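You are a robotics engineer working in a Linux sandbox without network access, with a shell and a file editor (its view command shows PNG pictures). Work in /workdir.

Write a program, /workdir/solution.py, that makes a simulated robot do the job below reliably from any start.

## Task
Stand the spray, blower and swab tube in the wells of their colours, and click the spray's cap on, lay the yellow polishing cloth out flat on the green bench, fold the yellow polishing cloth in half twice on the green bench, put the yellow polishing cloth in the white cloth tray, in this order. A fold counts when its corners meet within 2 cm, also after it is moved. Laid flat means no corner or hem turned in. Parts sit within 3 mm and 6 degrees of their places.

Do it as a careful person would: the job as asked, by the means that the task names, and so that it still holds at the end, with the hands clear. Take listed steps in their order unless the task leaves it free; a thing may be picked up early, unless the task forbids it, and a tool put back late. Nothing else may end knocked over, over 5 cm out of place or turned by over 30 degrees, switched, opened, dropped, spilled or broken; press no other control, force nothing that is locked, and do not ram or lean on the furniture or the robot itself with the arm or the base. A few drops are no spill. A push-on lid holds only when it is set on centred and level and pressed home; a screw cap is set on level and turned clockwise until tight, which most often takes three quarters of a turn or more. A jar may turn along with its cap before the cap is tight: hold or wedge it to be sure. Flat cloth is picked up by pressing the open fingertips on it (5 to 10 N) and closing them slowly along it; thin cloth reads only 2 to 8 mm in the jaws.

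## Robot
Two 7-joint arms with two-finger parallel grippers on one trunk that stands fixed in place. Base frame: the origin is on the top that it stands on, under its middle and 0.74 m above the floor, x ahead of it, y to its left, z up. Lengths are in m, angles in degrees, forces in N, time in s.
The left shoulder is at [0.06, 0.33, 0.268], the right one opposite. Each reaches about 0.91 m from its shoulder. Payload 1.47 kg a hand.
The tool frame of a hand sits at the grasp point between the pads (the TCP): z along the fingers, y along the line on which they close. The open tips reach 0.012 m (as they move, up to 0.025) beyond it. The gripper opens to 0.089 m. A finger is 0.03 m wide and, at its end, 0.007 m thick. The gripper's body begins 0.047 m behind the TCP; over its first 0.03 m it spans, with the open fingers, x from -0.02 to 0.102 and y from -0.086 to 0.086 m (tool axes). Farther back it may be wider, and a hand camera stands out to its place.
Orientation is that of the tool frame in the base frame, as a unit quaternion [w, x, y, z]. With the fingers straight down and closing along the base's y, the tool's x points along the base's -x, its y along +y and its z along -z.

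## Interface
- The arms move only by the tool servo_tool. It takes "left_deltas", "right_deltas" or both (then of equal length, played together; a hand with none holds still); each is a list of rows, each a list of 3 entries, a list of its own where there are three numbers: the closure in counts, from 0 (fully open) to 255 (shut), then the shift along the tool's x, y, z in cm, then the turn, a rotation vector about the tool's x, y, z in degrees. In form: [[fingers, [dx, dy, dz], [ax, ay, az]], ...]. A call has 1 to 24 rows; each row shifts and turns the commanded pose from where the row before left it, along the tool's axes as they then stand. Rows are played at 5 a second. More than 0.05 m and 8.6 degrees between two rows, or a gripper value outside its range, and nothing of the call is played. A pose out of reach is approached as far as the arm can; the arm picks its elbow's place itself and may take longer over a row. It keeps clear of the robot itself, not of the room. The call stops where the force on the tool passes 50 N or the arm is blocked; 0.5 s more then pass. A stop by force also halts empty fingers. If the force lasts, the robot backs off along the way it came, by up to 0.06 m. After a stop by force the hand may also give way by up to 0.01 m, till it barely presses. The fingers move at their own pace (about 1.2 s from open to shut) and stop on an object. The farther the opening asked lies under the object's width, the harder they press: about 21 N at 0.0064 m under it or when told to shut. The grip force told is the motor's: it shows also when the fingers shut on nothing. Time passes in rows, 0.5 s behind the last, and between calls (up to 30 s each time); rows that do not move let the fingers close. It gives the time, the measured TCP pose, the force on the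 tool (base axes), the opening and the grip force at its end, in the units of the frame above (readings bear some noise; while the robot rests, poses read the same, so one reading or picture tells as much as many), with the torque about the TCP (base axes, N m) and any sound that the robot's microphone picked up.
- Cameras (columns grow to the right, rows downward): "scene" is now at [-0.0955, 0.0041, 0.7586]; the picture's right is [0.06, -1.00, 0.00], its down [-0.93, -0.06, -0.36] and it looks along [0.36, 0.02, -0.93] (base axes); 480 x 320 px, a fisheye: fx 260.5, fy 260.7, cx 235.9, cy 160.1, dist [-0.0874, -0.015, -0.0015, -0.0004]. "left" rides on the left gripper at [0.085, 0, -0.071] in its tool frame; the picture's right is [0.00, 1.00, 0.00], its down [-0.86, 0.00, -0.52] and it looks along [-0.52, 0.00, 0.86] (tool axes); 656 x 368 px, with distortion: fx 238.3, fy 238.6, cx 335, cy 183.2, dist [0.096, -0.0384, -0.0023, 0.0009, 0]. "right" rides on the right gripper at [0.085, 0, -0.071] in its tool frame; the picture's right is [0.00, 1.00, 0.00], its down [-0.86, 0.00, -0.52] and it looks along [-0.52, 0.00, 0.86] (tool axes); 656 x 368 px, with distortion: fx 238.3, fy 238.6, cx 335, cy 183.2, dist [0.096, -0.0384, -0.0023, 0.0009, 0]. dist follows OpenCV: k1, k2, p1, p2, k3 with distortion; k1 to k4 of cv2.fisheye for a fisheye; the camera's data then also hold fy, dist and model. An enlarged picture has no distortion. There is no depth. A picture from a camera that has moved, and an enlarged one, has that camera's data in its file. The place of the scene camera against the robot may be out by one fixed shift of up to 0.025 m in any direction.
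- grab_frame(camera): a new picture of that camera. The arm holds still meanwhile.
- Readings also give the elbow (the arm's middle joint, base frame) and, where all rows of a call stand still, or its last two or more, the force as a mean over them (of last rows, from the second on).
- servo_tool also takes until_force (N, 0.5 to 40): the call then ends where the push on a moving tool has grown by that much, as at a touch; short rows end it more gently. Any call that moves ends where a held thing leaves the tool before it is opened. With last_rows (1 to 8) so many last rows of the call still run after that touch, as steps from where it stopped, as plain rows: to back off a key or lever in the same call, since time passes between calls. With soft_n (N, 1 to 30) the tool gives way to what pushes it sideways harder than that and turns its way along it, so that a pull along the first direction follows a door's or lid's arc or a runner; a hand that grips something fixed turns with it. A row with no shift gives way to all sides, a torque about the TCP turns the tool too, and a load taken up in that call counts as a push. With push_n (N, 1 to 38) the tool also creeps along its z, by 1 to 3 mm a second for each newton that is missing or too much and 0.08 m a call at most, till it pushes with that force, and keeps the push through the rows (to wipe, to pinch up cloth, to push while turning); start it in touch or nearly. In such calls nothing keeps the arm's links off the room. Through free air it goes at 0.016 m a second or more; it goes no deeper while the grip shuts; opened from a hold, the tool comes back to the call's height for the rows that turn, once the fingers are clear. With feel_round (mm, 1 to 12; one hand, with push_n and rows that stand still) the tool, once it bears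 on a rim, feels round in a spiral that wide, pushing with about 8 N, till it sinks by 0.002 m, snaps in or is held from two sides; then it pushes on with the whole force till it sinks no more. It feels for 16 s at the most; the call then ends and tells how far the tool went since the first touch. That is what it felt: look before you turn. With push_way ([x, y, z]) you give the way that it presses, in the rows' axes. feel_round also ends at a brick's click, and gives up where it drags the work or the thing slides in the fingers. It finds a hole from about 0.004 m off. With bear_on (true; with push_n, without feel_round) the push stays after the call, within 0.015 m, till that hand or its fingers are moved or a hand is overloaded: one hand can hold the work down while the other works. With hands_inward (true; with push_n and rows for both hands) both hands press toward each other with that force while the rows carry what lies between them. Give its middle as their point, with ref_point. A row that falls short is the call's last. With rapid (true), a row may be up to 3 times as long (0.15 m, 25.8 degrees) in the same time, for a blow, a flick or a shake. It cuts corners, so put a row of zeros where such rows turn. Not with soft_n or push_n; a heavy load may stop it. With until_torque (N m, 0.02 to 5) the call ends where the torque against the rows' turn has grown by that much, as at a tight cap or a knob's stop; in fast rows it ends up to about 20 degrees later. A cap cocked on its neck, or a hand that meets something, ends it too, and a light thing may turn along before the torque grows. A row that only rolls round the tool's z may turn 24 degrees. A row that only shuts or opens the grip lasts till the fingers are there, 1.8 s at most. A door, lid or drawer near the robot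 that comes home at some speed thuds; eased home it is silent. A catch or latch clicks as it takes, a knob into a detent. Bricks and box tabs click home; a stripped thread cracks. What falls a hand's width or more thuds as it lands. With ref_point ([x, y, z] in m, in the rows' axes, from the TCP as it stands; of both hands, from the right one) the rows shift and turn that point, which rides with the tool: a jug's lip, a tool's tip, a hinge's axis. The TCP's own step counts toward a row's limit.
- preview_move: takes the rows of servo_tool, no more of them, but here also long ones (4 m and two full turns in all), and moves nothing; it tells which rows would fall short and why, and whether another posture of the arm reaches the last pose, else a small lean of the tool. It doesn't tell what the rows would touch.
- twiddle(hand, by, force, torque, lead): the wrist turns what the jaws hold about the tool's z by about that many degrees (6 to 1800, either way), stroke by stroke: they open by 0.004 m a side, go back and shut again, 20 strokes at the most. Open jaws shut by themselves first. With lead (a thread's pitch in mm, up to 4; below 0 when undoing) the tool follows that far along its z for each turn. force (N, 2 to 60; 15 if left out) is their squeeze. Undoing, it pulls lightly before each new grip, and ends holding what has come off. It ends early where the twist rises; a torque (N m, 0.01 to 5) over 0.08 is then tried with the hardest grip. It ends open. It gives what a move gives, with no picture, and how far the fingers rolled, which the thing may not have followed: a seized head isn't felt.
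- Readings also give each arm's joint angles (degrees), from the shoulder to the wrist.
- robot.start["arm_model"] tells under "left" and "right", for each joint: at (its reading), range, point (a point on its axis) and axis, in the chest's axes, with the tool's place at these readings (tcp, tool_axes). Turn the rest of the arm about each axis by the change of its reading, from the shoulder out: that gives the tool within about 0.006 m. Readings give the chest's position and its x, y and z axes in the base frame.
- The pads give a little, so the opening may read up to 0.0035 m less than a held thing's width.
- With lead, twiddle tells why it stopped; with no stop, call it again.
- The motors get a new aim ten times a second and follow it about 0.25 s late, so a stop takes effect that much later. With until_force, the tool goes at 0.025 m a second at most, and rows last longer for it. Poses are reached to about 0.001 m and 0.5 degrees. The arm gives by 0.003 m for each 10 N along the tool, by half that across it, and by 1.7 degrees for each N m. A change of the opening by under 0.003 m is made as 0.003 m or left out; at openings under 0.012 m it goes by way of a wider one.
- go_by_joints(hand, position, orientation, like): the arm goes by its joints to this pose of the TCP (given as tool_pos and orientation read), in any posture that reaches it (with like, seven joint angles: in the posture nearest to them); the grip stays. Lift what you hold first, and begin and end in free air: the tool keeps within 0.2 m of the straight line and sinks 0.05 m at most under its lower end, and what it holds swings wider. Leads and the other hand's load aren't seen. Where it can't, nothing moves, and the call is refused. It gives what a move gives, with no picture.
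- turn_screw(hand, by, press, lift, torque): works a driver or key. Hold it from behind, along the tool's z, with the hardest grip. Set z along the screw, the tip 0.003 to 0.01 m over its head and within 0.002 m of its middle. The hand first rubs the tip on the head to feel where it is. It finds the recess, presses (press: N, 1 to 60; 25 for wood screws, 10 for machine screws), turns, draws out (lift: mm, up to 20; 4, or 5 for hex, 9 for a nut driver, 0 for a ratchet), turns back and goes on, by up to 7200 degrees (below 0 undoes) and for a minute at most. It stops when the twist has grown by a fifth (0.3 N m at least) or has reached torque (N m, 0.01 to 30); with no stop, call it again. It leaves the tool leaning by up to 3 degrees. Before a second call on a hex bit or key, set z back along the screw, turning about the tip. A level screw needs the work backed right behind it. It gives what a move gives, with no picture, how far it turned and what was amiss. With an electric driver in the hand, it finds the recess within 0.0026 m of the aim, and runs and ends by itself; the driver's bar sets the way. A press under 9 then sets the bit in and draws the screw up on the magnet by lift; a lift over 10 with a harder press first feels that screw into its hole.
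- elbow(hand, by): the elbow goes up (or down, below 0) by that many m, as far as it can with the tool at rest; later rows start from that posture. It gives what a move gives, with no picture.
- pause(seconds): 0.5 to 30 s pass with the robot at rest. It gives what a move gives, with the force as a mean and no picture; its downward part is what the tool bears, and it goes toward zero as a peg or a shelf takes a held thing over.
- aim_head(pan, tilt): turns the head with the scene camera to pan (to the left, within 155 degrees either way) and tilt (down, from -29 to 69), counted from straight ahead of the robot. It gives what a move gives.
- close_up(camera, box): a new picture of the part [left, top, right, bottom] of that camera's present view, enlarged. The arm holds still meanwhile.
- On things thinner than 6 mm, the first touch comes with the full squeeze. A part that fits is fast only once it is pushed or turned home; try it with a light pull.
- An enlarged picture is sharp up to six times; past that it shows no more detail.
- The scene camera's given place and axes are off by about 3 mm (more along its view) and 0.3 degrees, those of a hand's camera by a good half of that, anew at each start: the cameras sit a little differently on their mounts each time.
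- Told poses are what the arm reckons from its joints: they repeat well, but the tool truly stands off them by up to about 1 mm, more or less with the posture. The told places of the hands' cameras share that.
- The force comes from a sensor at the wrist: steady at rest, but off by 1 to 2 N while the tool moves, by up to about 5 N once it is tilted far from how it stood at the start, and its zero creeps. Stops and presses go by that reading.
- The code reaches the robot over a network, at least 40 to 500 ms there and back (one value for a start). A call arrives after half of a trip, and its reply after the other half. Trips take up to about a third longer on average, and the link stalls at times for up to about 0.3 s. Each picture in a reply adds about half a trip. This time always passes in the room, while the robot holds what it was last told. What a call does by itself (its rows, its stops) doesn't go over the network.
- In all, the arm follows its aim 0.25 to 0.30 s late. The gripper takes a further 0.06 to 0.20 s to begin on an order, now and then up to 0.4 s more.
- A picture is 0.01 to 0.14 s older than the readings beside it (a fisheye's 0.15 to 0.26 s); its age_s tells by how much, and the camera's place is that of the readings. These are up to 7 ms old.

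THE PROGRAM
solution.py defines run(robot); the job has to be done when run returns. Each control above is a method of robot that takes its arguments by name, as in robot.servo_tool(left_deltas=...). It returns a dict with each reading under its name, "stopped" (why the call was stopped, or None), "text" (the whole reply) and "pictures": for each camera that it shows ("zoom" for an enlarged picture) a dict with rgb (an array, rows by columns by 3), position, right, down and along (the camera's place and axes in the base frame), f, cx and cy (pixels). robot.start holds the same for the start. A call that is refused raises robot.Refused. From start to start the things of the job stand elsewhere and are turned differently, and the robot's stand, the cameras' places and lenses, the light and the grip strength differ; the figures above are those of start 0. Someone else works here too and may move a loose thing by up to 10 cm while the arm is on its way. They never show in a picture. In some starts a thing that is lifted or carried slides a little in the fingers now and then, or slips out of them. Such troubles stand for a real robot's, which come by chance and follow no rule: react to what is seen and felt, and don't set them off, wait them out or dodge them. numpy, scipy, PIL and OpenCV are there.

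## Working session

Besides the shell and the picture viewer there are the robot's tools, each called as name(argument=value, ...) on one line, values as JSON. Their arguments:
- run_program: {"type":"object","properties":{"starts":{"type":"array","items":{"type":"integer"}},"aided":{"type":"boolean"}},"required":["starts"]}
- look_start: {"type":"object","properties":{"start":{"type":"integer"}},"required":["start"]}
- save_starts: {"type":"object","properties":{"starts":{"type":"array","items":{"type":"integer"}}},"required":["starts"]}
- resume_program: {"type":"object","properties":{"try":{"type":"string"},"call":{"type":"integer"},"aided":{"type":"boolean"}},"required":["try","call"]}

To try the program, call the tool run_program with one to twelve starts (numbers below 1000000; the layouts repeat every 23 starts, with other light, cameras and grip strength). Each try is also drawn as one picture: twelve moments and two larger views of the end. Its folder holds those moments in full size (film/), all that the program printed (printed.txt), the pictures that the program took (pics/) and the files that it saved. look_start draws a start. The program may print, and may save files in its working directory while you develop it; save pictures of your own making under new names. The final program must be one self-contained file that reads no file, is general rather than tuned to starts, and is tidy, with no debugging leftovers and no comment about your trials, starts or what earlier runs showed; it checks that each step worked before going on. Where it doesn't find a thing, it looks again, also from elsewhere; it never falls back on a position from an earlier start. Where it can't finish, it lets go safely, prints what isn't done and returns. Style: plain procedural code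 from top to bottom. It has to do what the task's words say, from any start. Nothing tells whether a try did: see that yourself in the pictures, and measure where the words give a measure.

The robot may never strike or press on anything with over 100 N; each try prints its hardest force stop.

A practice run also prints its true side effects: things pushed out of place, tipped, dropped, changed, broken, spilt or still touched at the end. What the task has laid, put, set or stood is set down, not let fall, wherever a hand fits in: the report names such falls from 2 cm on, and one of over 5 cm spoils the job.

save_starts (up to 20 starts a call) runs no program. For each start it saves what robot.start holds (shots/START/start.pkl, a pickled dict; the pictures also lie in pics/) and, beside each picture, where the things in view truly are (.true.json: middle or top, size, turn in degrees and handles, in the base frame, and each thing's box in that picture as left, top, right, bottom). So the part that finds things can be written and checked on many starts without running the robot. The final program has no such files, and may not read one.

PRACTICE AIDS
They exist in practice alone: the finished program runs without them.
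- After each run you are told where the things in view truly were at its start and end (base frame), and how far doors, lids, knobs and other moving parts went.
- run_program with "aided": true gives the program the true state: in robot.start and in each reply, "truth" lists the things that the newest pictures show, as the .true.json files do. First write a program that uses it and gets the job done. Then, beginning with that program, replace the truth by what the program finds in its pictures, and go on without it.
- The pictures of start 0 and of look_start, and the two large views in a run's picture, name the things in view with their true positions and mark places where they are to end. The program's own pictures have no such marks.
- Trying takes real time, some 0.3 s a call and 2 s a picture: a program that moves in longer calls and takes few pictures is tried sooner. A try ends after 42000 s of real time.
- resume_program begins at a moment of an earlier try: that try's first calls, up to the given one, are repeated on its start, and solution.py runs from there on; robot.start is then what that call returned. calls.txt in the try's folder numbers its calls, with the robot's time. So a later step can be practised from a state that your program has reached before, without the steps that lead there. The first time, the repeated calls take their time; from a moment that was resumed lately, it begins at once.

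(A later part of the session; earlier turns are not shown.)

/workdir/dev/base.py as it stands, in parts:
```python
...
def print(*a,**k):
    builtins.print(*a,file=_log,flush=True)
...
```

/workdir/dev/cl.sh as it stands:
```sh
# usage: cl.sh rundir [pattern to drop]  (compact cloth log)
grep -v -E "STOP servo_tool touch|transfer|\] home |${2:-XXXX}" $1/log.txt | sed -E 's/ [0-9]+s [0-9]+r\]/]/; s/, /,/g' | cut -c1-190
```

```bash
cd /workdir; sh dev/sum.sh 082; cat dev/devlib.py
```

```text
== runs/082_start16 [278 516s 1676r printed: 
 95:0.25 112:0.33 139:0.55 166:0.94/17 stroke 175:0.98/8 
 176 FLAT [293,356,293,373][463,472] 
 206 FOLD1 [8,368,8,364][362,370] 211:0.51 224:0.51 
 240 FOLD2 [7,4,3,9][7,4] 250:0.26 261:0.26 
 274 END [6,3,2,11][10,5] 278:0.26
== runs/082_start17 [363 682s 2481r printed: 
 87:0.24 105:0.37 132:0.54 160:0.54 174:miss 194:0.53 223:0.73 250:0.98/8 
 251 FLAT [288,369,291,368][467,470] 
 281 FOLD1 [11,357,7,373][368,362] 286:0.51 299:0.51 309:0.51 
 325 FOLD2 [3,11,5,7][9,9] 335:0.26 346:0.26 
 359 END [4,10,6,3][8,5] 363:0.26
== runs/082_start19 [347 665s 2123r printed: 
 
 35 STOP servo_tool stopped in row 2 (right hand): the held thing left the tool 35:fail-blowe 107:0.27 115:miss 132:0.44 159:0.5 187:0.46 216:0.9/34 243:0.99/6 
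 244 FLAT [287,373,293,368][473,467] 
 274 FOLD1 [6,373,7,365][371,367] 279:0.51 292:0.51 
 308 FOLD2 [7,10,4,8][9,9] 318:0.26 329:0.26 
 342 END [5,9,4,9][8,10] 347:0.27
== runs/082_start20 [368 683s 2002r printed: 
 27:fail-spray 
 56 STOP servo_tool stopped in row 4 (right hand): the held thing left the tool 56:fail-blowe 117:fail-cap,( 144:0.25 162:0.37 189:0.79 216:0.98/8 
 217 FLAT [293,364,286,374][467,471] 
 251 FOLD1 [3,369,3,367][368,368] 256:0.52 269:0.51 
 285 FOLD2 [3,4,4,5][5,4] 295:0.26 306:0.26 313:clamp False 0.0394 318:0.26 325:clamp False 0.0386 330:0.25 340:0.26 350:0.25 
 363 END [4,5,2,8][7,5] 368:0.26
== runs/082_start21 [341 612s 1706r printed: 
 46:fail-swab  63:fail-swab  82:fail-swab  100:fail-swab  151:0.24 170:0.48 197:0.5 224:0.97/9 stroke 235:0.98/5 
 236 FLAT [282,370,283,366][468,460] 
 268 FOLD1 [7,371,16,360][369,362] 273:0.51 286:0.51 
 302 FOLD2 [5,7,5,14][8,12] 312:0.26 323:0.27 
 336 END [7,6,4,13][12,8] 341:0.26
== runs/082_start22 [332 673s 2191r printed: 
 92:0.22 110:0.4 137:0.65 165:0.82 192:0.97/8 
 193 FLAT [289,373,280,362][474,455] 
 227 FOLD1 [5,372,16,359][368,363] 232:0.51 245:0.51 
 261 FOLD2 [4,7,3,7][5,8] 271:0.27 282:0.27 289:clamp False 0.0387 294:0.27 304:0.26 314:0.26 
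 327 END [2,4,3,6][5,5] 332:0.26
== runs/082_start25 [758 1718s 6449r printed: 
 27:fail-spray 44:fail-spray 
 58 STOP servo_tool stopped in row 6 (right hand): it sank and bears again,or is held from two sides 125:0.2 144:0.32 171:0.46 198:0.8 225:0.96/10 stroke 234:0.97/5 
 235 FLAT [293,373,288,374][476,470] 
 269 FOLD1 [13,365,11,371][375,361] 274:0.5 287:0.51 
 303 FOLD2 [11,14,3,13][13,13] 313:0.26 324:0.26 331:clamp False 0.0394 336:0.26 346:0.26 353:clamp False 0.0394 358:0.26 368:0.26 375:clamp False 0.0394 380:0.26 390:0.26 
 390 TROUBLE the folded cloth's end could not be taken 393:0.26 412:0.2 420:miss 437:0.21 445:miss 463:0.3 482:0.44 509:0.48 536:0.5 563:0.5 590:0.52 617:0.61 646:0.95/10 stroke 655:0.99/4 
 656 FLAT [292,373,290,361][477,460] 
 686 FOLD1 [15,368,12,370][375,363] 691:0.5 704:0.51 
 720 FOLD2 [14,21,6,5][8,15] 730:0.26 741:0.26 
 754 END [14,21,6,3][9,15] 758:0.26
== runs/082_start27 [379 775s 2860r printed: 
 14:fail-spray 
 79 STOP servo_tool stopped in row 3 (right hand): the held thing left the tool 79:fail-cap,( 110:0.26 128:0.41 155:0.39 184:0.39 211:0.56 225:miss 245:0.52 272:0.98/6 
 273 FLAT [286,374,289,366][473,464] 
 307 FOLD1 [12,368,2,366][366,368] 312:0.5 325:0.51 
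 341 FOLD2 [9,13,8,10][7,10] 351:0.26 362:0.26 
 375 END [10,12,7,8][3,10] 379:0.25
== runs/082_start30 [373 762s 2662r printed: 
 89:0.26 109:0.31 136:0.55 163:0.98/6 
 164 FLAT [286,374,287,364][468,467] 
 199 FOLD1 [3,368,5,367][367,368] 204:0.5 
 204 TROUBLE the cloth's corners do not meet 207:0.5 237:0.97/5 264:0.97/4 
 265 FLAT [293,371,291,370][470,474] 
 301 FOLD1 [5,368,6,362][363,367] 306:0.5 319:0.51 
 335 FOLD2 [3,8,5,6][7,7] 345:0.26 356:0.27 
 369 END [4,7,4,9][9,5] 373:0.26
== runs/082_start32 [939 1931s 7125r printed: 
 89:0.24 109:0.35 136:0.48 150:miss 157:miss 
 157 set_down ({'right': (-1,0),'left': (1,0)},) the fingers missed the cloth 169:0.5 196:0.63 225:0.64 252:0.97/10 stroke 263:0.97/6 
 264 FLAT [290,376,290,364][469,471] 
 299 FOLD1 [4,370,8,369][368,371] 304:0.51 
 304 TROUBLE the cloth's corners do not meet 307:0.51 337:0.93/14 stroke 346:0.94/14 373:0.98/5 
 374 FLAT [290,364,287,374][472,465] 
 409 FOLD1 [4,365,14,365][366,364] 414:0.51 427:0.5 
 443 FOLD2 [4,6,8,12][7,9] 453:0.26 464:0.26 471:clamp False 0.0389 476:0.26 486:0.26 493:clamp False 0.0391 498:0.26 508:0.26 515:clamp False 0.0391 520:0.26 530:0.27 
 530 TROUBLE the folded cloth's end could not be taken 533:0.27 552:0.41 571:0.46 598:0.55 626:0.94/15 stroke stroke 643:0.94/18 turn 675:0.63 704:0.7 733:0.89/19 760:0.94/10 stroke 769:0.94/10 turn 800:0.65 830:0.96/7 
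 831 FLAT [286,365,279,361][472,448] 
 866 FOLD1 [12,356,9,368][365,359] 871:0.51 884:0.51 
 900 FOLD2 [3,12,9,3][10,4] 910:0.26 921:0.27 
 934 END [4,11,9,4][9,4] 939:0.27
== runs/082_start33 [442 939s 3284r printed: 
 
 23 STOP servo_tool stopped in row 9 (right hand): the held thing left the tool 23:fail-spray 126:0.26 143:0.36 170:0.5 199:0.46 217:0.4 231:miss 251:0.45 278:0.9/25 305:0.95/7 
 306 FLAT [287,371,287,368][470,466] 
 338 FOLD1 [4,368,6,362][366,364] 343:0.51 356:0.5 
 372 FOLD2 [2,4,7,10][4,8] 382:0.27 393:0.27 400:clamp False 0.0389 405:0.26 415:0.27 425:0.27 
 438 END [2,6,8,15][7,13] 442:0.26
== runs/082_start41 [1576 3332s 12851r printed: 
 60:fail-swab  78:fail-swab  123:0.23 141:0.38 150:miss 175:0.39 202:0.52 229:0.46 238:miss 263:0.47 290:0.81 317:0.95/6 344:0.92/14 371:0.96/8 398:0.94/13 425:0.96/6 
 426 FLAT [277,359,290,371][473,450] 
 459 FOLD1 [54,353,2,366][367,352] 464:0.47 477:0.49 
 493 FOLD2 [54,52,41,40][5,27] 503:0.28 
 503 TROUBLE the cloth's corners do not meet 506:0.28 524:0.4 551:0.46 578:0.51 605:0.51 632:0.49 659:0.49 686:0.46 715:0.45 742:0.47 769:0.49 796:0.49 823:0.46 850:0.46 877:0.47 907:0.43 934:0.78 961:0.9/16 991:0.93/14 stroke stroke 1007:0.96/13 turn 1036:0.64 
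 1061 TROUBLE the cloth could not be laid out flat 1066:0.97/13 1093:0.94/30 1120:0.97/8 
 1121 FLAT [286,369,275,357][475,442] 
 1153 FOLD1 [4,368,19,359][371,356] 1158:0.51 1171:0.51 
 1187 FOLD2 [5,10,2,13][10,12] 1197:0.25 1208:0.26 1215:left_at_edge True 1218:clamp False 0.0384 1223:0.26 1233:0.25 1243:0.26 1253:0.26 1263:0.26 1273:0.26 
 1273 TROUBLE the folded cloth's end could not be taken 1276:0.26 1295:0.46 1323:0.63 1350:0.92/11 stroke stroke 1365:0.93/10 1392:0.95/10 stroke 1401:0.96/9 turn 1431:0.59 1459:0.95/13 stroke 1468:0.97/8 
 1469 FLAT [279,362,287,363][473,446] 
 1503 FOLD1 [29,349,2,369][367,351] 1508:0.51 1521:0.51 
 1537 FOLD2 [25,28,4,6][8,24] 1547:0.27 1558:0.26 
 1572 END [33,36,5,8][8,34] 1576:0.26


# ======== dev only
import builtins, pickle, time
np.set_printoptions(precision=4,suppress=True,linewidth=170)
_log=open('log.txt','w'); _t0=time.time(); _n=[0]; TRUTH={}
def log(*a):
    builtins.print(f"[{_n[0]} {state.get('readings',{}).get('clock',0):.0f}s {time.time()-_t0:.0f}r]",*a,file=_log,flush=True)
def note_truth(r):
    for t in r.get('truth') or []:
        if 'centre' in t: TRUTH[t['name']]=t
        elif t['name']=='green bench': TRUTH['bench']=t
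_command=command
def command(name,**kw):
    r=_command(name,**kw); _n[0]+=1; note_truth(r)
    for h in HANDS:
        if h+'_elbow' in r and name not in('grab_frame','close_up') and r[h+'_elbow'][0]<-0.06: log('ELBOW',h,r[h+'_elbow'],r[h+'_joint angles'],r[h+'_tool_pos'])
    if r.get('stopped'): log('STOP',name,r['stopped'][:110].replace('the force on the tool changed by as much as was asked','touch').split(';')[0])
    return r
def boot(robot):
    state.update(robot=robot,pose={},mount={},bench_colour={},things={},done=[],wells=None,tray=None,bench=False,heard="",doubts=[]); note_truth(robot.start)
    if 'left_tool_pos' not in robot.start: command('pause',seconds=0.5)
    else: take_readings(robot.start)
    state['opening']={h:(0 if reading(h,'width')<0.01 else min(OPEN,reading(h,'width'))) for h in HANDS}
def show(tag,h):
    log(tag,h,reading(h,'tool_pos'),'F',reading(h,'wrist_force'),'w',reading(h,'width'),reading(h,'finger_force'),'J',reading(h,'joint angles'))
def cloth_truth(): return TRUTH.get('yellow polishing cloth')
def cinfo(tag):
    c=cloth_truth()
    if not c: return None
    k=np.array(c['own_corners']); log(tag,'open',c['lies_open'],'top',c['top_z'],k.tolist(),'sides',norm(k-np.roll(k,-1,0)).round(3)); return k
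NAMES={'spray':'cleaner spray','blower':'dust blower','swab tube':'swab tube','cap':'spray cap'}
def short(v):
    if isinstance(v,dict): return '{..}' if 'goal_yaw' not in v else short(tuple(v[k] for k in ('hand','yaw','tilt','goal_yaw')))+('' if v.get('home',1) else short(v['goal']))
    if isinstance(v,np.ndarray): return str(v.round(4).tolist()) if v.size<=4 else '[]'
    if isinstance(v,(tuple,list)): return '('+','.join(short(x) for x in v[:5])+')'
    if isinstance(v,(float,np.floating)): return f'{v:.4g}'
    return str(v)
def trace(*names):
    for n in names:
        def wrapper(*a,_f=globals()[n],_n=n,**k):
            r=_f(*a,**k); log(_n,short(a),'->',short(r)); return r
        globals()[n]=wrapper
def true_place(name):
    t=TRUTH.get(NAMES[name]); return None if t is None else (t['centre'],t['tilt'])
def variant():
    """next line of dev/queue.txt"""
    import fcntl
    with open('/workdir/dev/queue.txt','r+') as f:
        fcntl.flock(f,fcntl.LOCK_EX); L=f.read().strip().split('\n'); f.seek(0); f.truncate(); f.write('\n'.join(L[1:]))
    log('VARIANT',L[0]); return eval(L[0])
```

```bash
cd /workdir; sh dev/cl.sh runs/082_start25 | awk -F'[][]' '$2>=303 && $2<=393'; echo; sh dev/cl.sh runs/082_start41 | awk -F'[][]' '$2>=1187 && $2<=1276'; ls runs/082_start25; sed -n '322,333p' runs/082_start25/calls.txt | cut -c1-300
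```

```text
[303] FOLD2 [[627,78,5],[620,77,14],[615,77,1],[614,79,3]] gaps [11,14,3,13] [13,13] tips [[622,143,50]]
[313] shape [149,193,147,189] 4 open 0.26 [[428,215],[436,66],[628,77],[617,223]] miss [0,2,3,4] off [230,179,1,144]
[313] == stow
[320] slid 8 [[634,77,5],[626,77,14],[622,76,1],[620,79,3]] gaps [12,14,4,14] [13,13] tips [[583,150,43]]
[324] shape [149,194,147,189] 4 open 0.26 [[435,215],[442,67],[635,77],[625,224]] miss [1,2,3,4] off [230,179,1,145]
[331] clamp False 0.0394
[332] clamped [[639,78,-4],[634,76,13],[624,77,-8],[625,79,-2]] gaps [18,23,6,14] [16,18] tips [[637,147,52]]
[336] shape [148,192,148,190] 5 open 0.26 [[442,215],[449,67],[641,77],[631,224]] miss [1,1,5,5] off [228,176,2,145]
[342] slid -6 [[634,77,3],[627,75,14],[621,76,0],[620,78,3]] gaps [13,15,4,14] [13,13] tips [[509,146,43]]
[346] shape [149,195,147,189] 5 open 0.26 [[436,215],[442,66],[636,76],[625,222]] miss [1,2,4,5] off [229,179,3,144]
[353] clamp False 0.0394
[354] clamped [[640,76,-5],[634,75,13],[624,76,-9],[624,78,-3]] gaps [19,24,6,16] [16,19] tips [[637,145,53]]
[358] shape [148,192,148,189] 5 open 0.26 [[443,215],[449,67],[641,75],[632,223]] miss [1,1,5,5] off [227,175,2,145]
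[364] slid -7 [[635,77,4],[627,75,14],[621,76,0],[619,78,3]] gaps [13,15,4,16] [15,14] tips [[509,145,43]]
[368] shape [149,193,147,190] 5 open 0.26 [[437,215],[443,65],[636,76],[626,223]] miss [1,1,4,5] off [228,176,2,145]
[375] clamp False 0.0394
[376] clamped [[640,77,-28],[648,76,-7],[624,77,-18],[628,79,-12]] gaps [22,26,7,20] [19,21] tips [[638,145,53]]
[380] shape [149,179,149,174] 10 open 0.26 [[460,220],[463,71],[642,73],[633,222]] miss [2,1,5,10] off [218,161,4,143]
[386] slid -7 [[640,77,-21],[644,76,1],[622,77,-14],[625,79,-8]] gaps [22,27,7,20] [19,21] tips [[523,148,43]]
[390] shape [149,184,149,179] 10 open 0.26 [[454,220],[457,71],[641,74],[634,223]] miss [1,1,4,10] off [220,165,3,144]
[390] TROUBLE the folded cloth's end could not be taken
[390] == spread
[393] shape [149,182,150,178] 9 open 0.26 [[455,219],[458,70],[640,74],[633,223]] miss [2,1,4,9] off [219,164,3,145]

[1187] FOLD2 [[616,63,12],[615,68,12],[611,65,3],[610,65,1]] gaps [5,10,2,13] [10,12] tips [[617,133,51]]
[1197] shape [149,191,150,192] 9 open 0.25 [[424,205],[427,56],[617,63],[616,213]] miss [1,2,2,9] off [233,183,1,145]
[1197] == stow
[1204] slid 15 [[631,64,9],[631,68,9],[626,66,0],[622,66,-8]] gaps [4,10,9,19] [10,19] tips [[588,139,41]]
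[1208] shape [149,192,150,190] 9 open 0.26 [[440,205],[441,56],[633,63],[630,213]] miss [1,3,1,9] off [229,181,2,145]
[1215] left_at_edge True
[1218] clamp False 0.0384
[1219] clamped [[640,63,-9],[643,72,-10],[634,69,-19],[621,70,-24]] gaps [10,13,14,25] [13,26] tips [[639,133,48]]
[1223] shape [150,182,148,186] 8 open 0.26 [[457,209],[457,58],[639,64],[643,211]] miss [1,2,3,8] off [215,164,1,139]
[1229] slid -9 [[638,62,-1],[640,71,-1],[631,68,-14],[622,69,-18]] gaps [9,16,10,24] [16,25] tips [[518,137,39]]
[1233] shape [150,186,149,190] 7 open 0.25 [[450,207],[453,57],[639,63],[640,212]] miss [2,2,1,7] off [220,170,2,141]
[1239] slid -8 [[634,62,4],[637,70,4],[629,68,-10],[620,68,-14]] gaps [9,16,10,24] [16,25] tips [[514,136,40]]
[1243] shape [149,188,150,190] 7 open 0.26 [[446,205],[448,56],[636,62],[636,213]] miss [1,2,1,7] off [222,172,2,143]
[1249] slid -4 [[634,62,5],[636,70,5],[629,68,-9],[620,68,-14]] gaps [8,16,10,24] [16,25] tips [[515,136,41]]
[1253] shape [149,190,150,190] 7 open 0.26 [[444,205],[447,56],[636,62],[634,213]] miss [1,2,1,7] off [223,174,2,143]
[1259] slid -3 [[633,62,5],[636,70,5],[629,68,-9],[620,68,-14]] gaps [9,16,10,24] [16,25] tips [[515,135,40]]
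[1263] shape [149,190,151,190] 7 open 0.26 [[444,205],[447,56],[636,62],[634,213]] miss [1,1,3,7] off [223,174,3,143]
[1269] slid -3 [[634,61,5],[636,70,5],[629,68,-9],[620,68,-14]] gaps [9,16,10,25] [16,25] tips [[513,135,40]]
[1273] shape [150,190,150,190] 6 open 0.26 [[444,205],[447,55],[636,62],[634,212]] miss [1,2,2,6] off [223,174,3,142]
[1273] TROUBLE the folded cloth's end could not be taken
[1273] == spread
[1276] shape [149,188,151,189] 7 open 0.26 [[446,204],[449,55],[636,62],[635,213]] miss [1,2,1,7] off [221,172,2,143]
calls.txt
corners.pkl
film
film.png
log.txt
out.pkl
pics
printed.txt
solution.py
views.png
322 683.3 s go_by_joints
323 683.7 s grab_frame
324 684.4 s close_up
325 687.7 s go_by_joints
326 689.8 s servo_tool
327 691.7 s servo_tool
328 695.4 s servo_tool
329 699.5 s servo_tool
330 703.2 s servo_tool
331 705.1 s servo_tool
332 705.5 s grab_frame
333 707.5 s servo_tool
```

```bash
cd /workdir; for d in runs/080_* runs/082_*; do echo -n "$d: "; grep -E "\] clamp " $d/log.txt | sed -E 's/\[([0-9]+) [^]]*\] clamp /\1:/' | tr '\n' ' '; echo; done; ls runs/082_start25/pics | sed -n '100,112p'; ls runs/082_start25/film
```

```text
runs/080_start10: 395:True 0.0029 432:False 0.0391 454:False 0.0391 469:False 0.0391 637:True 0.0029 674:False 0.0391 706:True 0.0043 
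runs/080_start11: 192:True 0.0024 229:True 0.0045 
runs/080_start12: 223:True 0.0023 260:True 0.0046 
runs/080_start13: 243:True 0.0027 280:False 0.0392 312:True 0.0044 
runs/080_start14: 290:True 0.0028 327:True 0.0045 
runs/080_start15: 221:True 0.0027 258:True 0.0041 
runs/080_start6: 221:True 0.0023 258:True 0.0041 
runs/080_start9: 525:True 0.0022 562:True 0.0044 
runs/082_start16: 231:True 0.0024 268:True 0.0041 
runs/082_start17: 316:True 0.0032 353:True 0.0044 
runs/082_start19: 299:True 0.0032 336:True 0.0044 
runs/082_start20: 276:True 0.0023 313:False 0.0394 325:False 0.0386 357:True 0.0039 
runs/082_start21: 293:True 0.0025 330:True 0.004 
runs/082_start22: 252:True 0.0029 289:False 0.0387 321:True 0.0045 
runs/082_start25: 294:True 0.0023 331:False 0.0394 353:False 0.0394 375:False 0.0394 711:True 0.0023 748:True 0.0043 
runs/082_start27: 332:True 0.0032 369:True 0.0043 
runs/082_start30: 326:True 0.0024 363:True 0.0041 
runs/082_start32: 434:True 0.0029 471:False 0.0389 493:False 0.0391 515:False 0.0391 891:True 0.0029 928:True 0.0043 
runs/082_start33: 363:True 0.0023 400:False 0.0389 432:True 0.0044 
runs/082_start41: 484:True 0.0027 1178:True 0.0027 1218:False 0.0384 1528:True 0.0023 1565:True 0.0042 
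301_left.png
302_right.json
302_right.png
305_scene.json
305_scene.png
313_scene.json
313_scene.png
317_left.json
317_left.png
318_zoom.json
318_zoom.png
319_zoom.json
319_zoom.png
00_0s.png
01_76s.png
02_129s.png
03_260s.png
04_498s.png
05_706s.png
06_800s.png
07_1074s.png
08_1472s.png
09_1609s.png
10_1667s.png
11_1722s.png
```

```bash
cd /workdir; for s in 20 22 32 33; do sh dev/cl.sh runs/082_start$s | sed -n '/== stow/,/END\|TROUBLE/p' | head -16 | cut -c1-150; echo; done
```

```text
[295] == stow
[302] slid 18 [[628,62,3],[630,62,1],[627,66,0],[626,63,-3]] gaps [3,5,4,6] [5,6] tips [[586,138,42]]
[306] shape [190,149,190,148] 5 open 0.26 [[442,62],[632,61],[632,210],[442,211]] miss [2,4,5,3] off [184,2,144,235]
[313] clamp False 0.0394
[314] clamped [[630,63,2],[631,62,-2],[628,66,-2],[628,63,-5]] gaps [4,5,4,7] [5,4] tips [[634,131,37]]
[318] shape [189,149,190,148] 6 open 0.26 [[443,62],[633,61],[635,209],[445,211]] miss [2,4,6,2] off [185,2,144,233]
[325] clamp False 0.0386
[326] clamped [[634,60,-6],[633,60,-11],[632,65,-12],[631,63,-16]] gaps [5,5,5,11] [8,6] tips [[633,132,50]]
[330] shape [149,184,148,189] 6 open 0.25 [[452,208],[452,59],[636,60],[641,209]] miss [1,2,3,6] off [230,179,2,144]
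[336] slid -6 [[633,62,-3],[633,61,-7],[632,66,-8],[632,64,-11]] gaps [4,5,4,8] [6,5] tips [[516,136,42]]
[340] shape [149,187,149,191] 5 open 0.26 [[447,207],[450,58],[636,61],[638,210]] miss [3,2,5,5] off [233,182,3,145]
[346] slid -6 [[630,62,1],[632,61,-2],[630,67,-3],[631,64,-6]] gaps [4,6,4,7] [6,5] tips [[512,136,42]]
[350] shape [149,189,149,189] 5 open 0.25 [[443,207],[446,58],[635,61],[632,210]] miss [3,2,4,5] off [234,184,3,143]
[357] left_at_edge False
[357] clamp True 0.0039
[358] clamped [[592,62,79],[595,64,78],[593,68,74],[600,68,70]] gaps [4,6,8,13] [8,10] tips []

[271] == stow
[278] slid 19 [[628,57,6],[630,57,4],[625,59,2],[621,58,-6]] gaps [3,6,9,14] [5,13] tips [[584,134,41]]
[282] shape [149,192,150,190] 6 open 0.27 [[438,202],[439,53],[631,56],[628,207]] miss [1,2,4,6] off [233,182,1,148]
[289] clamp False 0.0387
[290] clamped [[635,57,-3],[637,57,-6],[632,60,-12],[623,62,-18]] gaps [4,8,11,20] [10,19] tips [[634,127,17]]
[294] shape [149,184,150,191] 7 open 0.27 [[446,201],[451,52],[635,57],[637,207]] miss [2,2,4,7] off [225,173,0,146]
[300] slid -7 [[632,56,3],[635,57,-1],[630,60,-7],[623,62,-15]] gaps [5,8,11,21] [11,19] tips [[512,131,41]]
[304] shape [150,188,150,190] 5 open 0.26 [[442,200],[447,50],[635,57],[632,206]] miss [1,2,3,5] off [228,176,0,145]
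[310] slid -4 [[630,56,4],[633,57,1],[629,59,-5],[622,61,-13]] gaps [4,7,11,19] [10,18] tips [[509,129,41]]
[314] shape [150,188,149,190] 4 open 0.26 [[439,200],[443,50],[631,56],[630,205]] miss [1,3,3,4] off [230,179,1,145]
[321] left_at_edge False
[321] clamp True 0.0045
[322] clamped [[587,56,82],[589,57,81],[596,64,75],[604,72,62]] gaps [2,12,17,31] [14,28] tips []
[327] END [[526,-294,10],[528,-294,9],[528,-291,7],[526,-291,5]] gaps [2,4,3,6] [5,5] tips [[515,-225,48]]

[453] == stow
[460] slid 11 [[578,10,6],[576,9,3],[573,13,2],[567,9,0]] gaps [4,5,7,13] [7,9] tips [[536,84,42]]
[464] shape [149,191,148,192] 6 open 0.26 [[389,153],[388,4],[579,9],[581,157]] miss [1,2,3,6] off [229,179,2,144]
[471] clamp False 0.0389
[472] clamped [[582,9,6],[580,8,1],[574,14,2],[569,9,0]] gaps [5,9,7,14] [10,11] tips [[587,79,52]]
[476] shape [150,192,147,192] 6 open 0.26 [[392,154],[391,5],[583,9],[585,156]] miss [1,2,2,6] off [229,178,1,143]
[482] slid -4 [[580,10,6],[577,9,2],[572,15,2],[566,10,1]] gaps [5,8,8,15] [10,11] tips [[459,82,41]]
[486] shape [150,192,147,190] 5 open 0.26 [[390,155],[389,5],[581,10],[581,156]] miss [1,2,2,5] off [228,177,1,142]
[493] clamp False 0.0391
[494] clamped [[586,9,4],[583,9,-1],[578,15,0],[571,10,-2]] gaps [6,8,9,16] [11,12] tips [[587,80,52]]
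[498] shape [149,192,148,191] 6 open 0.26 [[399,156],[395,7],[587,9],[590,157]] miss [1,2,3,6] off [226,176,1,143]
[504] slid -9 [[578,9,6],[576,9,3],[570,15,3],[565,10,1]] gaps [4,8,7,14] [10,11] tips [[460,84,41]]
[508] shape [192,147,193,151] 5 open 0.26 [[387,6],[579,9],[581,156],[388,156]] miss [2,2,5,3] off [178,1,141,229]
[515] clamp False 0.0391
[516] clamped [[585,9,5],[581,8,0],[575,14,1],[569,10,-1]] gaps [6,9,7,17] [12,12] tips [[587,78,53]]
[520] shape [149,192,149,191] 6 open 0.26 [[397,156],[393,8],[586,8],[588,157]] miss [1,1,3,6] off [226,176,1,144]

[382] == stow
[389] slid 15 [[623,54,-1],[622,56,1],[626,53,2],[622,51,9]] gaps [3,5,8,10] [4,9] tips [[586,131,41]]
[393] shape [190,150,193,150] 5 open 0.27 [[436,57],[626,52],[634,201],[441,207]] miss [2,3,5,2] off [186,1,146,236]
[400] clamp False 0.0389
[401] clamped [[630,55,-14],[630,57,-12],[631,52,-8],[630,50,1]] gaps [3,6,9,16] [7,15] tips [[629,124,51]]
[405] shape [182,149,187,150] 7 open 0.26 [[449,56],[631,51],[639,200],[452,206]] miss [2,3,7,2] off [181,1,143,232]
[411] slid -5 [[631,55,-10],[630,58,-8],[631,53,-3],[628,51,5]] gaps [4,7,9,16] [7,15] tips [[515,132,41]]
[415] shape [184,150,188,150] 6 open 0.27 [[448,55],[632,51],[636,201],[448,205]] miss [2,4,6,3] off [180,2,143,234]
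[421] slid -4 [[630,56,-9],[630,58,-6],[630,53,-2],[627,51,6]] gaps [4,6,9,16] [8,14] tips [[512,132,41]]
[425] shape [185,150,188,150] 6 open 0.27 [[445,55],[630,51],[636,201],[447,205]] miss [2,3,6,2] off [182,2,143,235]
[432] left_at_edge False
[432] clamp True 0.0044
[433] clamped [[603,63,70],[598,66,72],[587,56,75],[577,53,80]] gaps [6,15,12,30] [18,26] tips []
[438] END [[523,-289,5],[522,-288,7],[519,-293,9],[514,-295,15]] gaps [2,6,8,15] [7,13] tips [[515,-224,47]]
```

```bash
cd /workdir; sh dev/cl.sh runs/082_start41 | awk -F'[][]' '($2>=290 && $2<=503)' | grep -v -E "pinch|stretch|held" | cut -c1-200; cat dev/off.py; python3 - <<'P'
import cv2
v=cv2.imread('/workdir/runs/082_start41/views.png'); print(v.shape)
cv2.imwrite('/tmp/v.png',v[:1200])
P
```

```text
[290] shape [301,367,215,330] 14 open 0.81 [[277,-56],[578,-71],[534,294],[320,271]] miss [10,14,11,2] off [16,15,20,24]
[304] STOP servo_tool stopped in row 4 (right hand): touch
[317] shape [370,278,372,287] 6 open 0.95 [[295,301],[307,-69],[585,-69],[582,303]] miss [6,3,1,5] off [2,10,3,5]
[331] STOP servo_tool stopped in row 4 (right hand): touch
[344] shape [243,380,297,369] 14 open 0.92 [[326,-60],[568,-82],[573,298],[276,305]] miss [3,6,4,14] off [38,7,4,9]
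[358] STOP servo_tool stopped in row 4 (right hand): touch
[371] shape [366,273,380,291] 8 open 0.96 [[290,299],[309,-66],[583,-76],[581,305]] miss [6,8,4,1] off [0,14,9,2]
[385] STOP servo_tool stopped in row 4 (right hand): touch
[398] shape [272,375,279,373] 13 open 0.94 [[295,-72],[567,-85],[579,290],[300,301]] miss [5,3,2,1] off [18,4,1,15]
[412] STOP servo_tool stopped in row 3 (left hand): touch
[425] shape [372,278,378,288] 6 open 0.96 [[293,304],[304,-68],[583,-74],[581,304]] miss [6,6,2,3] off [1,14,5,2]
[426] FLAT [[583,-69,10],[307,-54,22],[292,304,1],[582,302,1]] gaps [277,359,290,371] [473,450] tips []
[426] == fold1
[430] corner [-3,-1] truth-found [[2,1,1]]
[437] corner [-2,-3] truth-found [[5,17,22]]
[448] corner [11,10] truth-found [[3,-2,4]]
[449] corner [12,26] truth-found [[0,1,1]]
[459] FOLD1 [[602,79,1],[581,129,3],[235,61,3],[236,60,1]] gaps [54,353,2,366] [367,352] tips []
[464] shape [148,378,133,365] 13 open 0.47 [[224,210],[236,63],[613,83],[589,214]] miss [5,4,10,2] off [150,2,12,85]
[466] == fold2
[473] slid 31 [[620,70,-13],[606,120,3],[256,76,3],[256,74,1]] gaps [54,353,3,364] [364,353] tips [[563,201,41]]
[477] shape [367,141,380,144] 6 open 0.49 [[257,78],[624,70],[634,212],[254,222]] miss [3,6,4,2] off [2,4,96,146]
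[484] left_at_edge False
[484] clamp True 0.0027
[485] clamped [[605,79,70],[572,121,62],[265,77,3],[264,75,1]] gaps [54,316,3,348] [347,317] tips []
[489] corner [-6,-25] truth-found [[-1,-2,2],[12,36,1]]
[493] FOLD2 [[602,43,1],[588,95,6],[597,44,1],[611,82,2]] gaps [54,52,41,40] [5,27] tips [[605,115,51]]
[503] shape [191,165,185,152] 12 open 0.28 [[418,56],[608,44],[621,208],[436,207]] miss [10,6,12,4] off [174,6,118,189]
[503] TROUBLE the cloth's corners do not meet
[503] == spread
# offline helpers: load the sources and saved pictures
import sys,glob,pickle,time,os; sys.path.insert(0,'/workdir/dev')
import vis
from vis import plane,hcat,vcat
for _f in sorted(glob.glob('/workdir/src/[a-y]_*.py')): exec(compile(open(_f).read(),_f,'exec'))
np.set_printoptions(precision=4,suppress=True,linewidth=200)
state.update(pose={},bench_colour={},mount={},opening={h:OPEN for h in HANDS})
def dev_pic(h,shot):
    state['pose'][h]=shot['pose']; return develop(h,shot)
def overlay(p,parts,col=(0,255,255),im=None):
    im=np.ascontiguousarray(p['rgb'][...,::-1]) if im is None else im
    for c,pts in parts: cv2.polylines(im,[np.int32(cv2.convexHull(np.float32(project(p,pts)))*16)],True,col,1,cv2.LINE_AA,4)
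    return im
def fresh(o):
    state.update(mount={},bench_colour={},things={},racked=[]); state.pop('wells',None)
    for h,k0,k in (('right','r1','rf'),('left','cloth','lf')):
        dev_pic(h,o[k0]); p=dev_pic(h,o[k]); pose=pose_of(h)
        s,v=fit(p,lambda v: fingertips(shifted(pose,-pose[1]@v)),np.zeros(3),[0.002]*3); state['mount'][h]['shift']+=v
NAMES={'spray':'cleaner spray','blower':'dust blower','swab tube':'swab tube','cap':'spray cap'}
def crop(im,p,pts,size=330):
    uv=project(p,pts); c=(uv.min(0)+uv.max(0))/2; h=np.ptp(uv,axis=0).max()/2+8
    M=np.array([[size/2/h,0,size/2-c[0]*size/2/h],[0,size/2/h,size/2-c[1]*size/2/h]])
    out=cv2.warpAffine(im,M,(size,size),flags=cv2.INTER_CUBIC); return out,M
def pic(p,parts):
    out,M=crop(np.ascontiguousarray(p['rgb'][...,::-1]),p,np.vstack([x[1] for x in parts]))
    for c,pts in parts:
        uv=project(p,pts)@M[:,:2].T+M[:,2]; cv2.polylines(out,[np.int32(cv2.convexHull(np.float32(uv))*16)],True,(0,255,255),1,cv2.LINE_AA,4)
    return out
(4500, 2000, 3)
```

View /tmp/v.png

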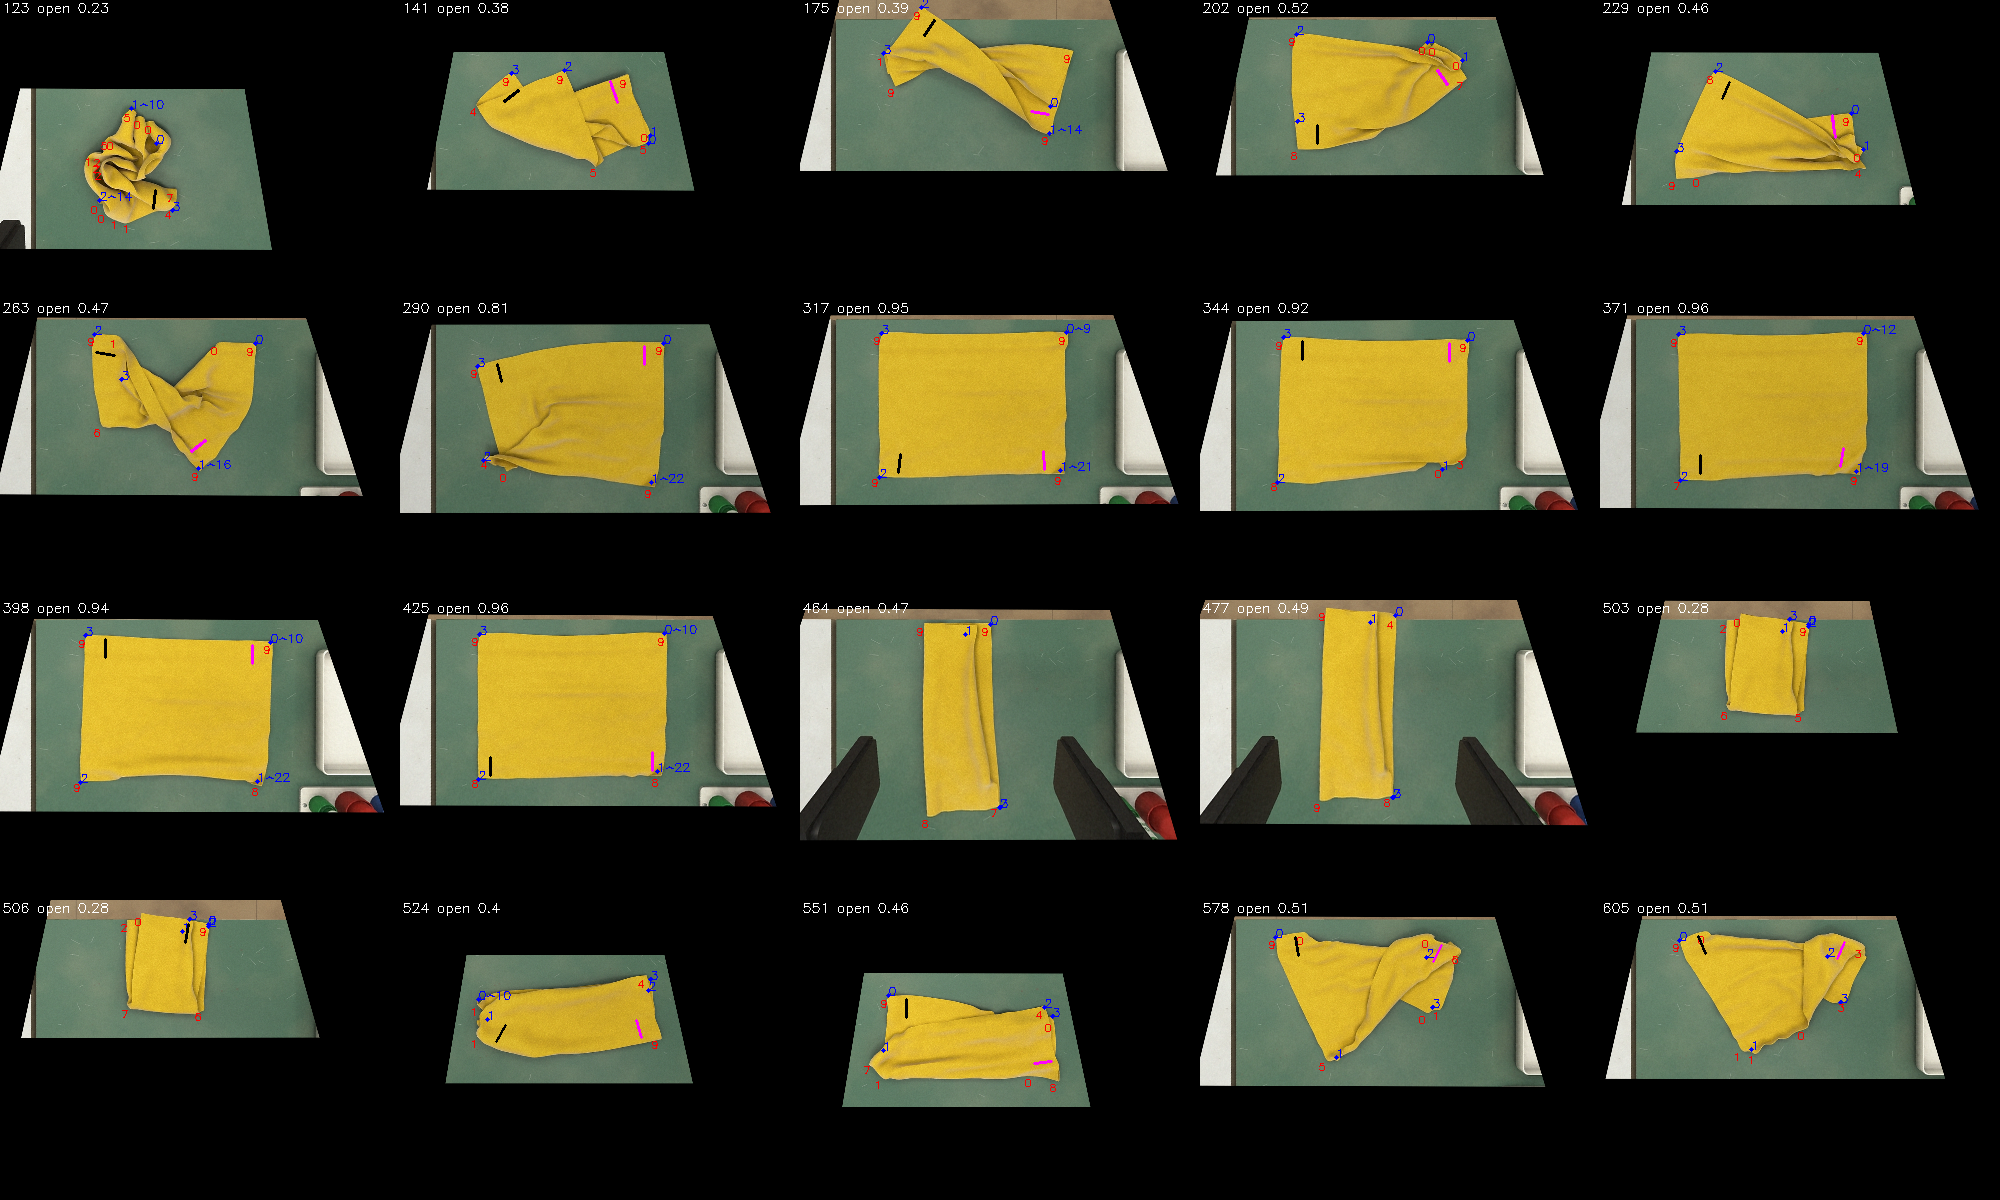

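```bash
cd /workdir
cat > dev/tiles.py <<'P'
# usage: tiles.py out run:first-last ...   (one row per run, cropped tiles of views.png)
import sys,cv2,numpy as np
rows=[]
for a in sys.argv[2:]:
    r,s=a.split(':'); f,l=map(int,s.split('-')); v=cv2.imread(f'/workdir/runs/{r}/views.png')
    t=[v[i//5*300:i//5*300+300,i%5*400:i%5*400+400] for i in range(f,l+1)]
    t=[np.vstack([x[:14,:290],x[14:230,40:330]]) for x in t]; rows.append(np.hstack(t))
w=max(r.shape[1] for r in rows)
cv2.imwrite(sys.argv[1],np.vstack([np.pad(r,((0,0),(0,w-r.shape[1]),(0,0))) for r in rows]))
P
python3 dev/tiles.py /tmp/v.png 082_start17:0-6 082_start27:0-6 082_start33:0-6 082_start32:0-6 082_start19:0-5 082_start22:0-4
```

```text
(no output)
```

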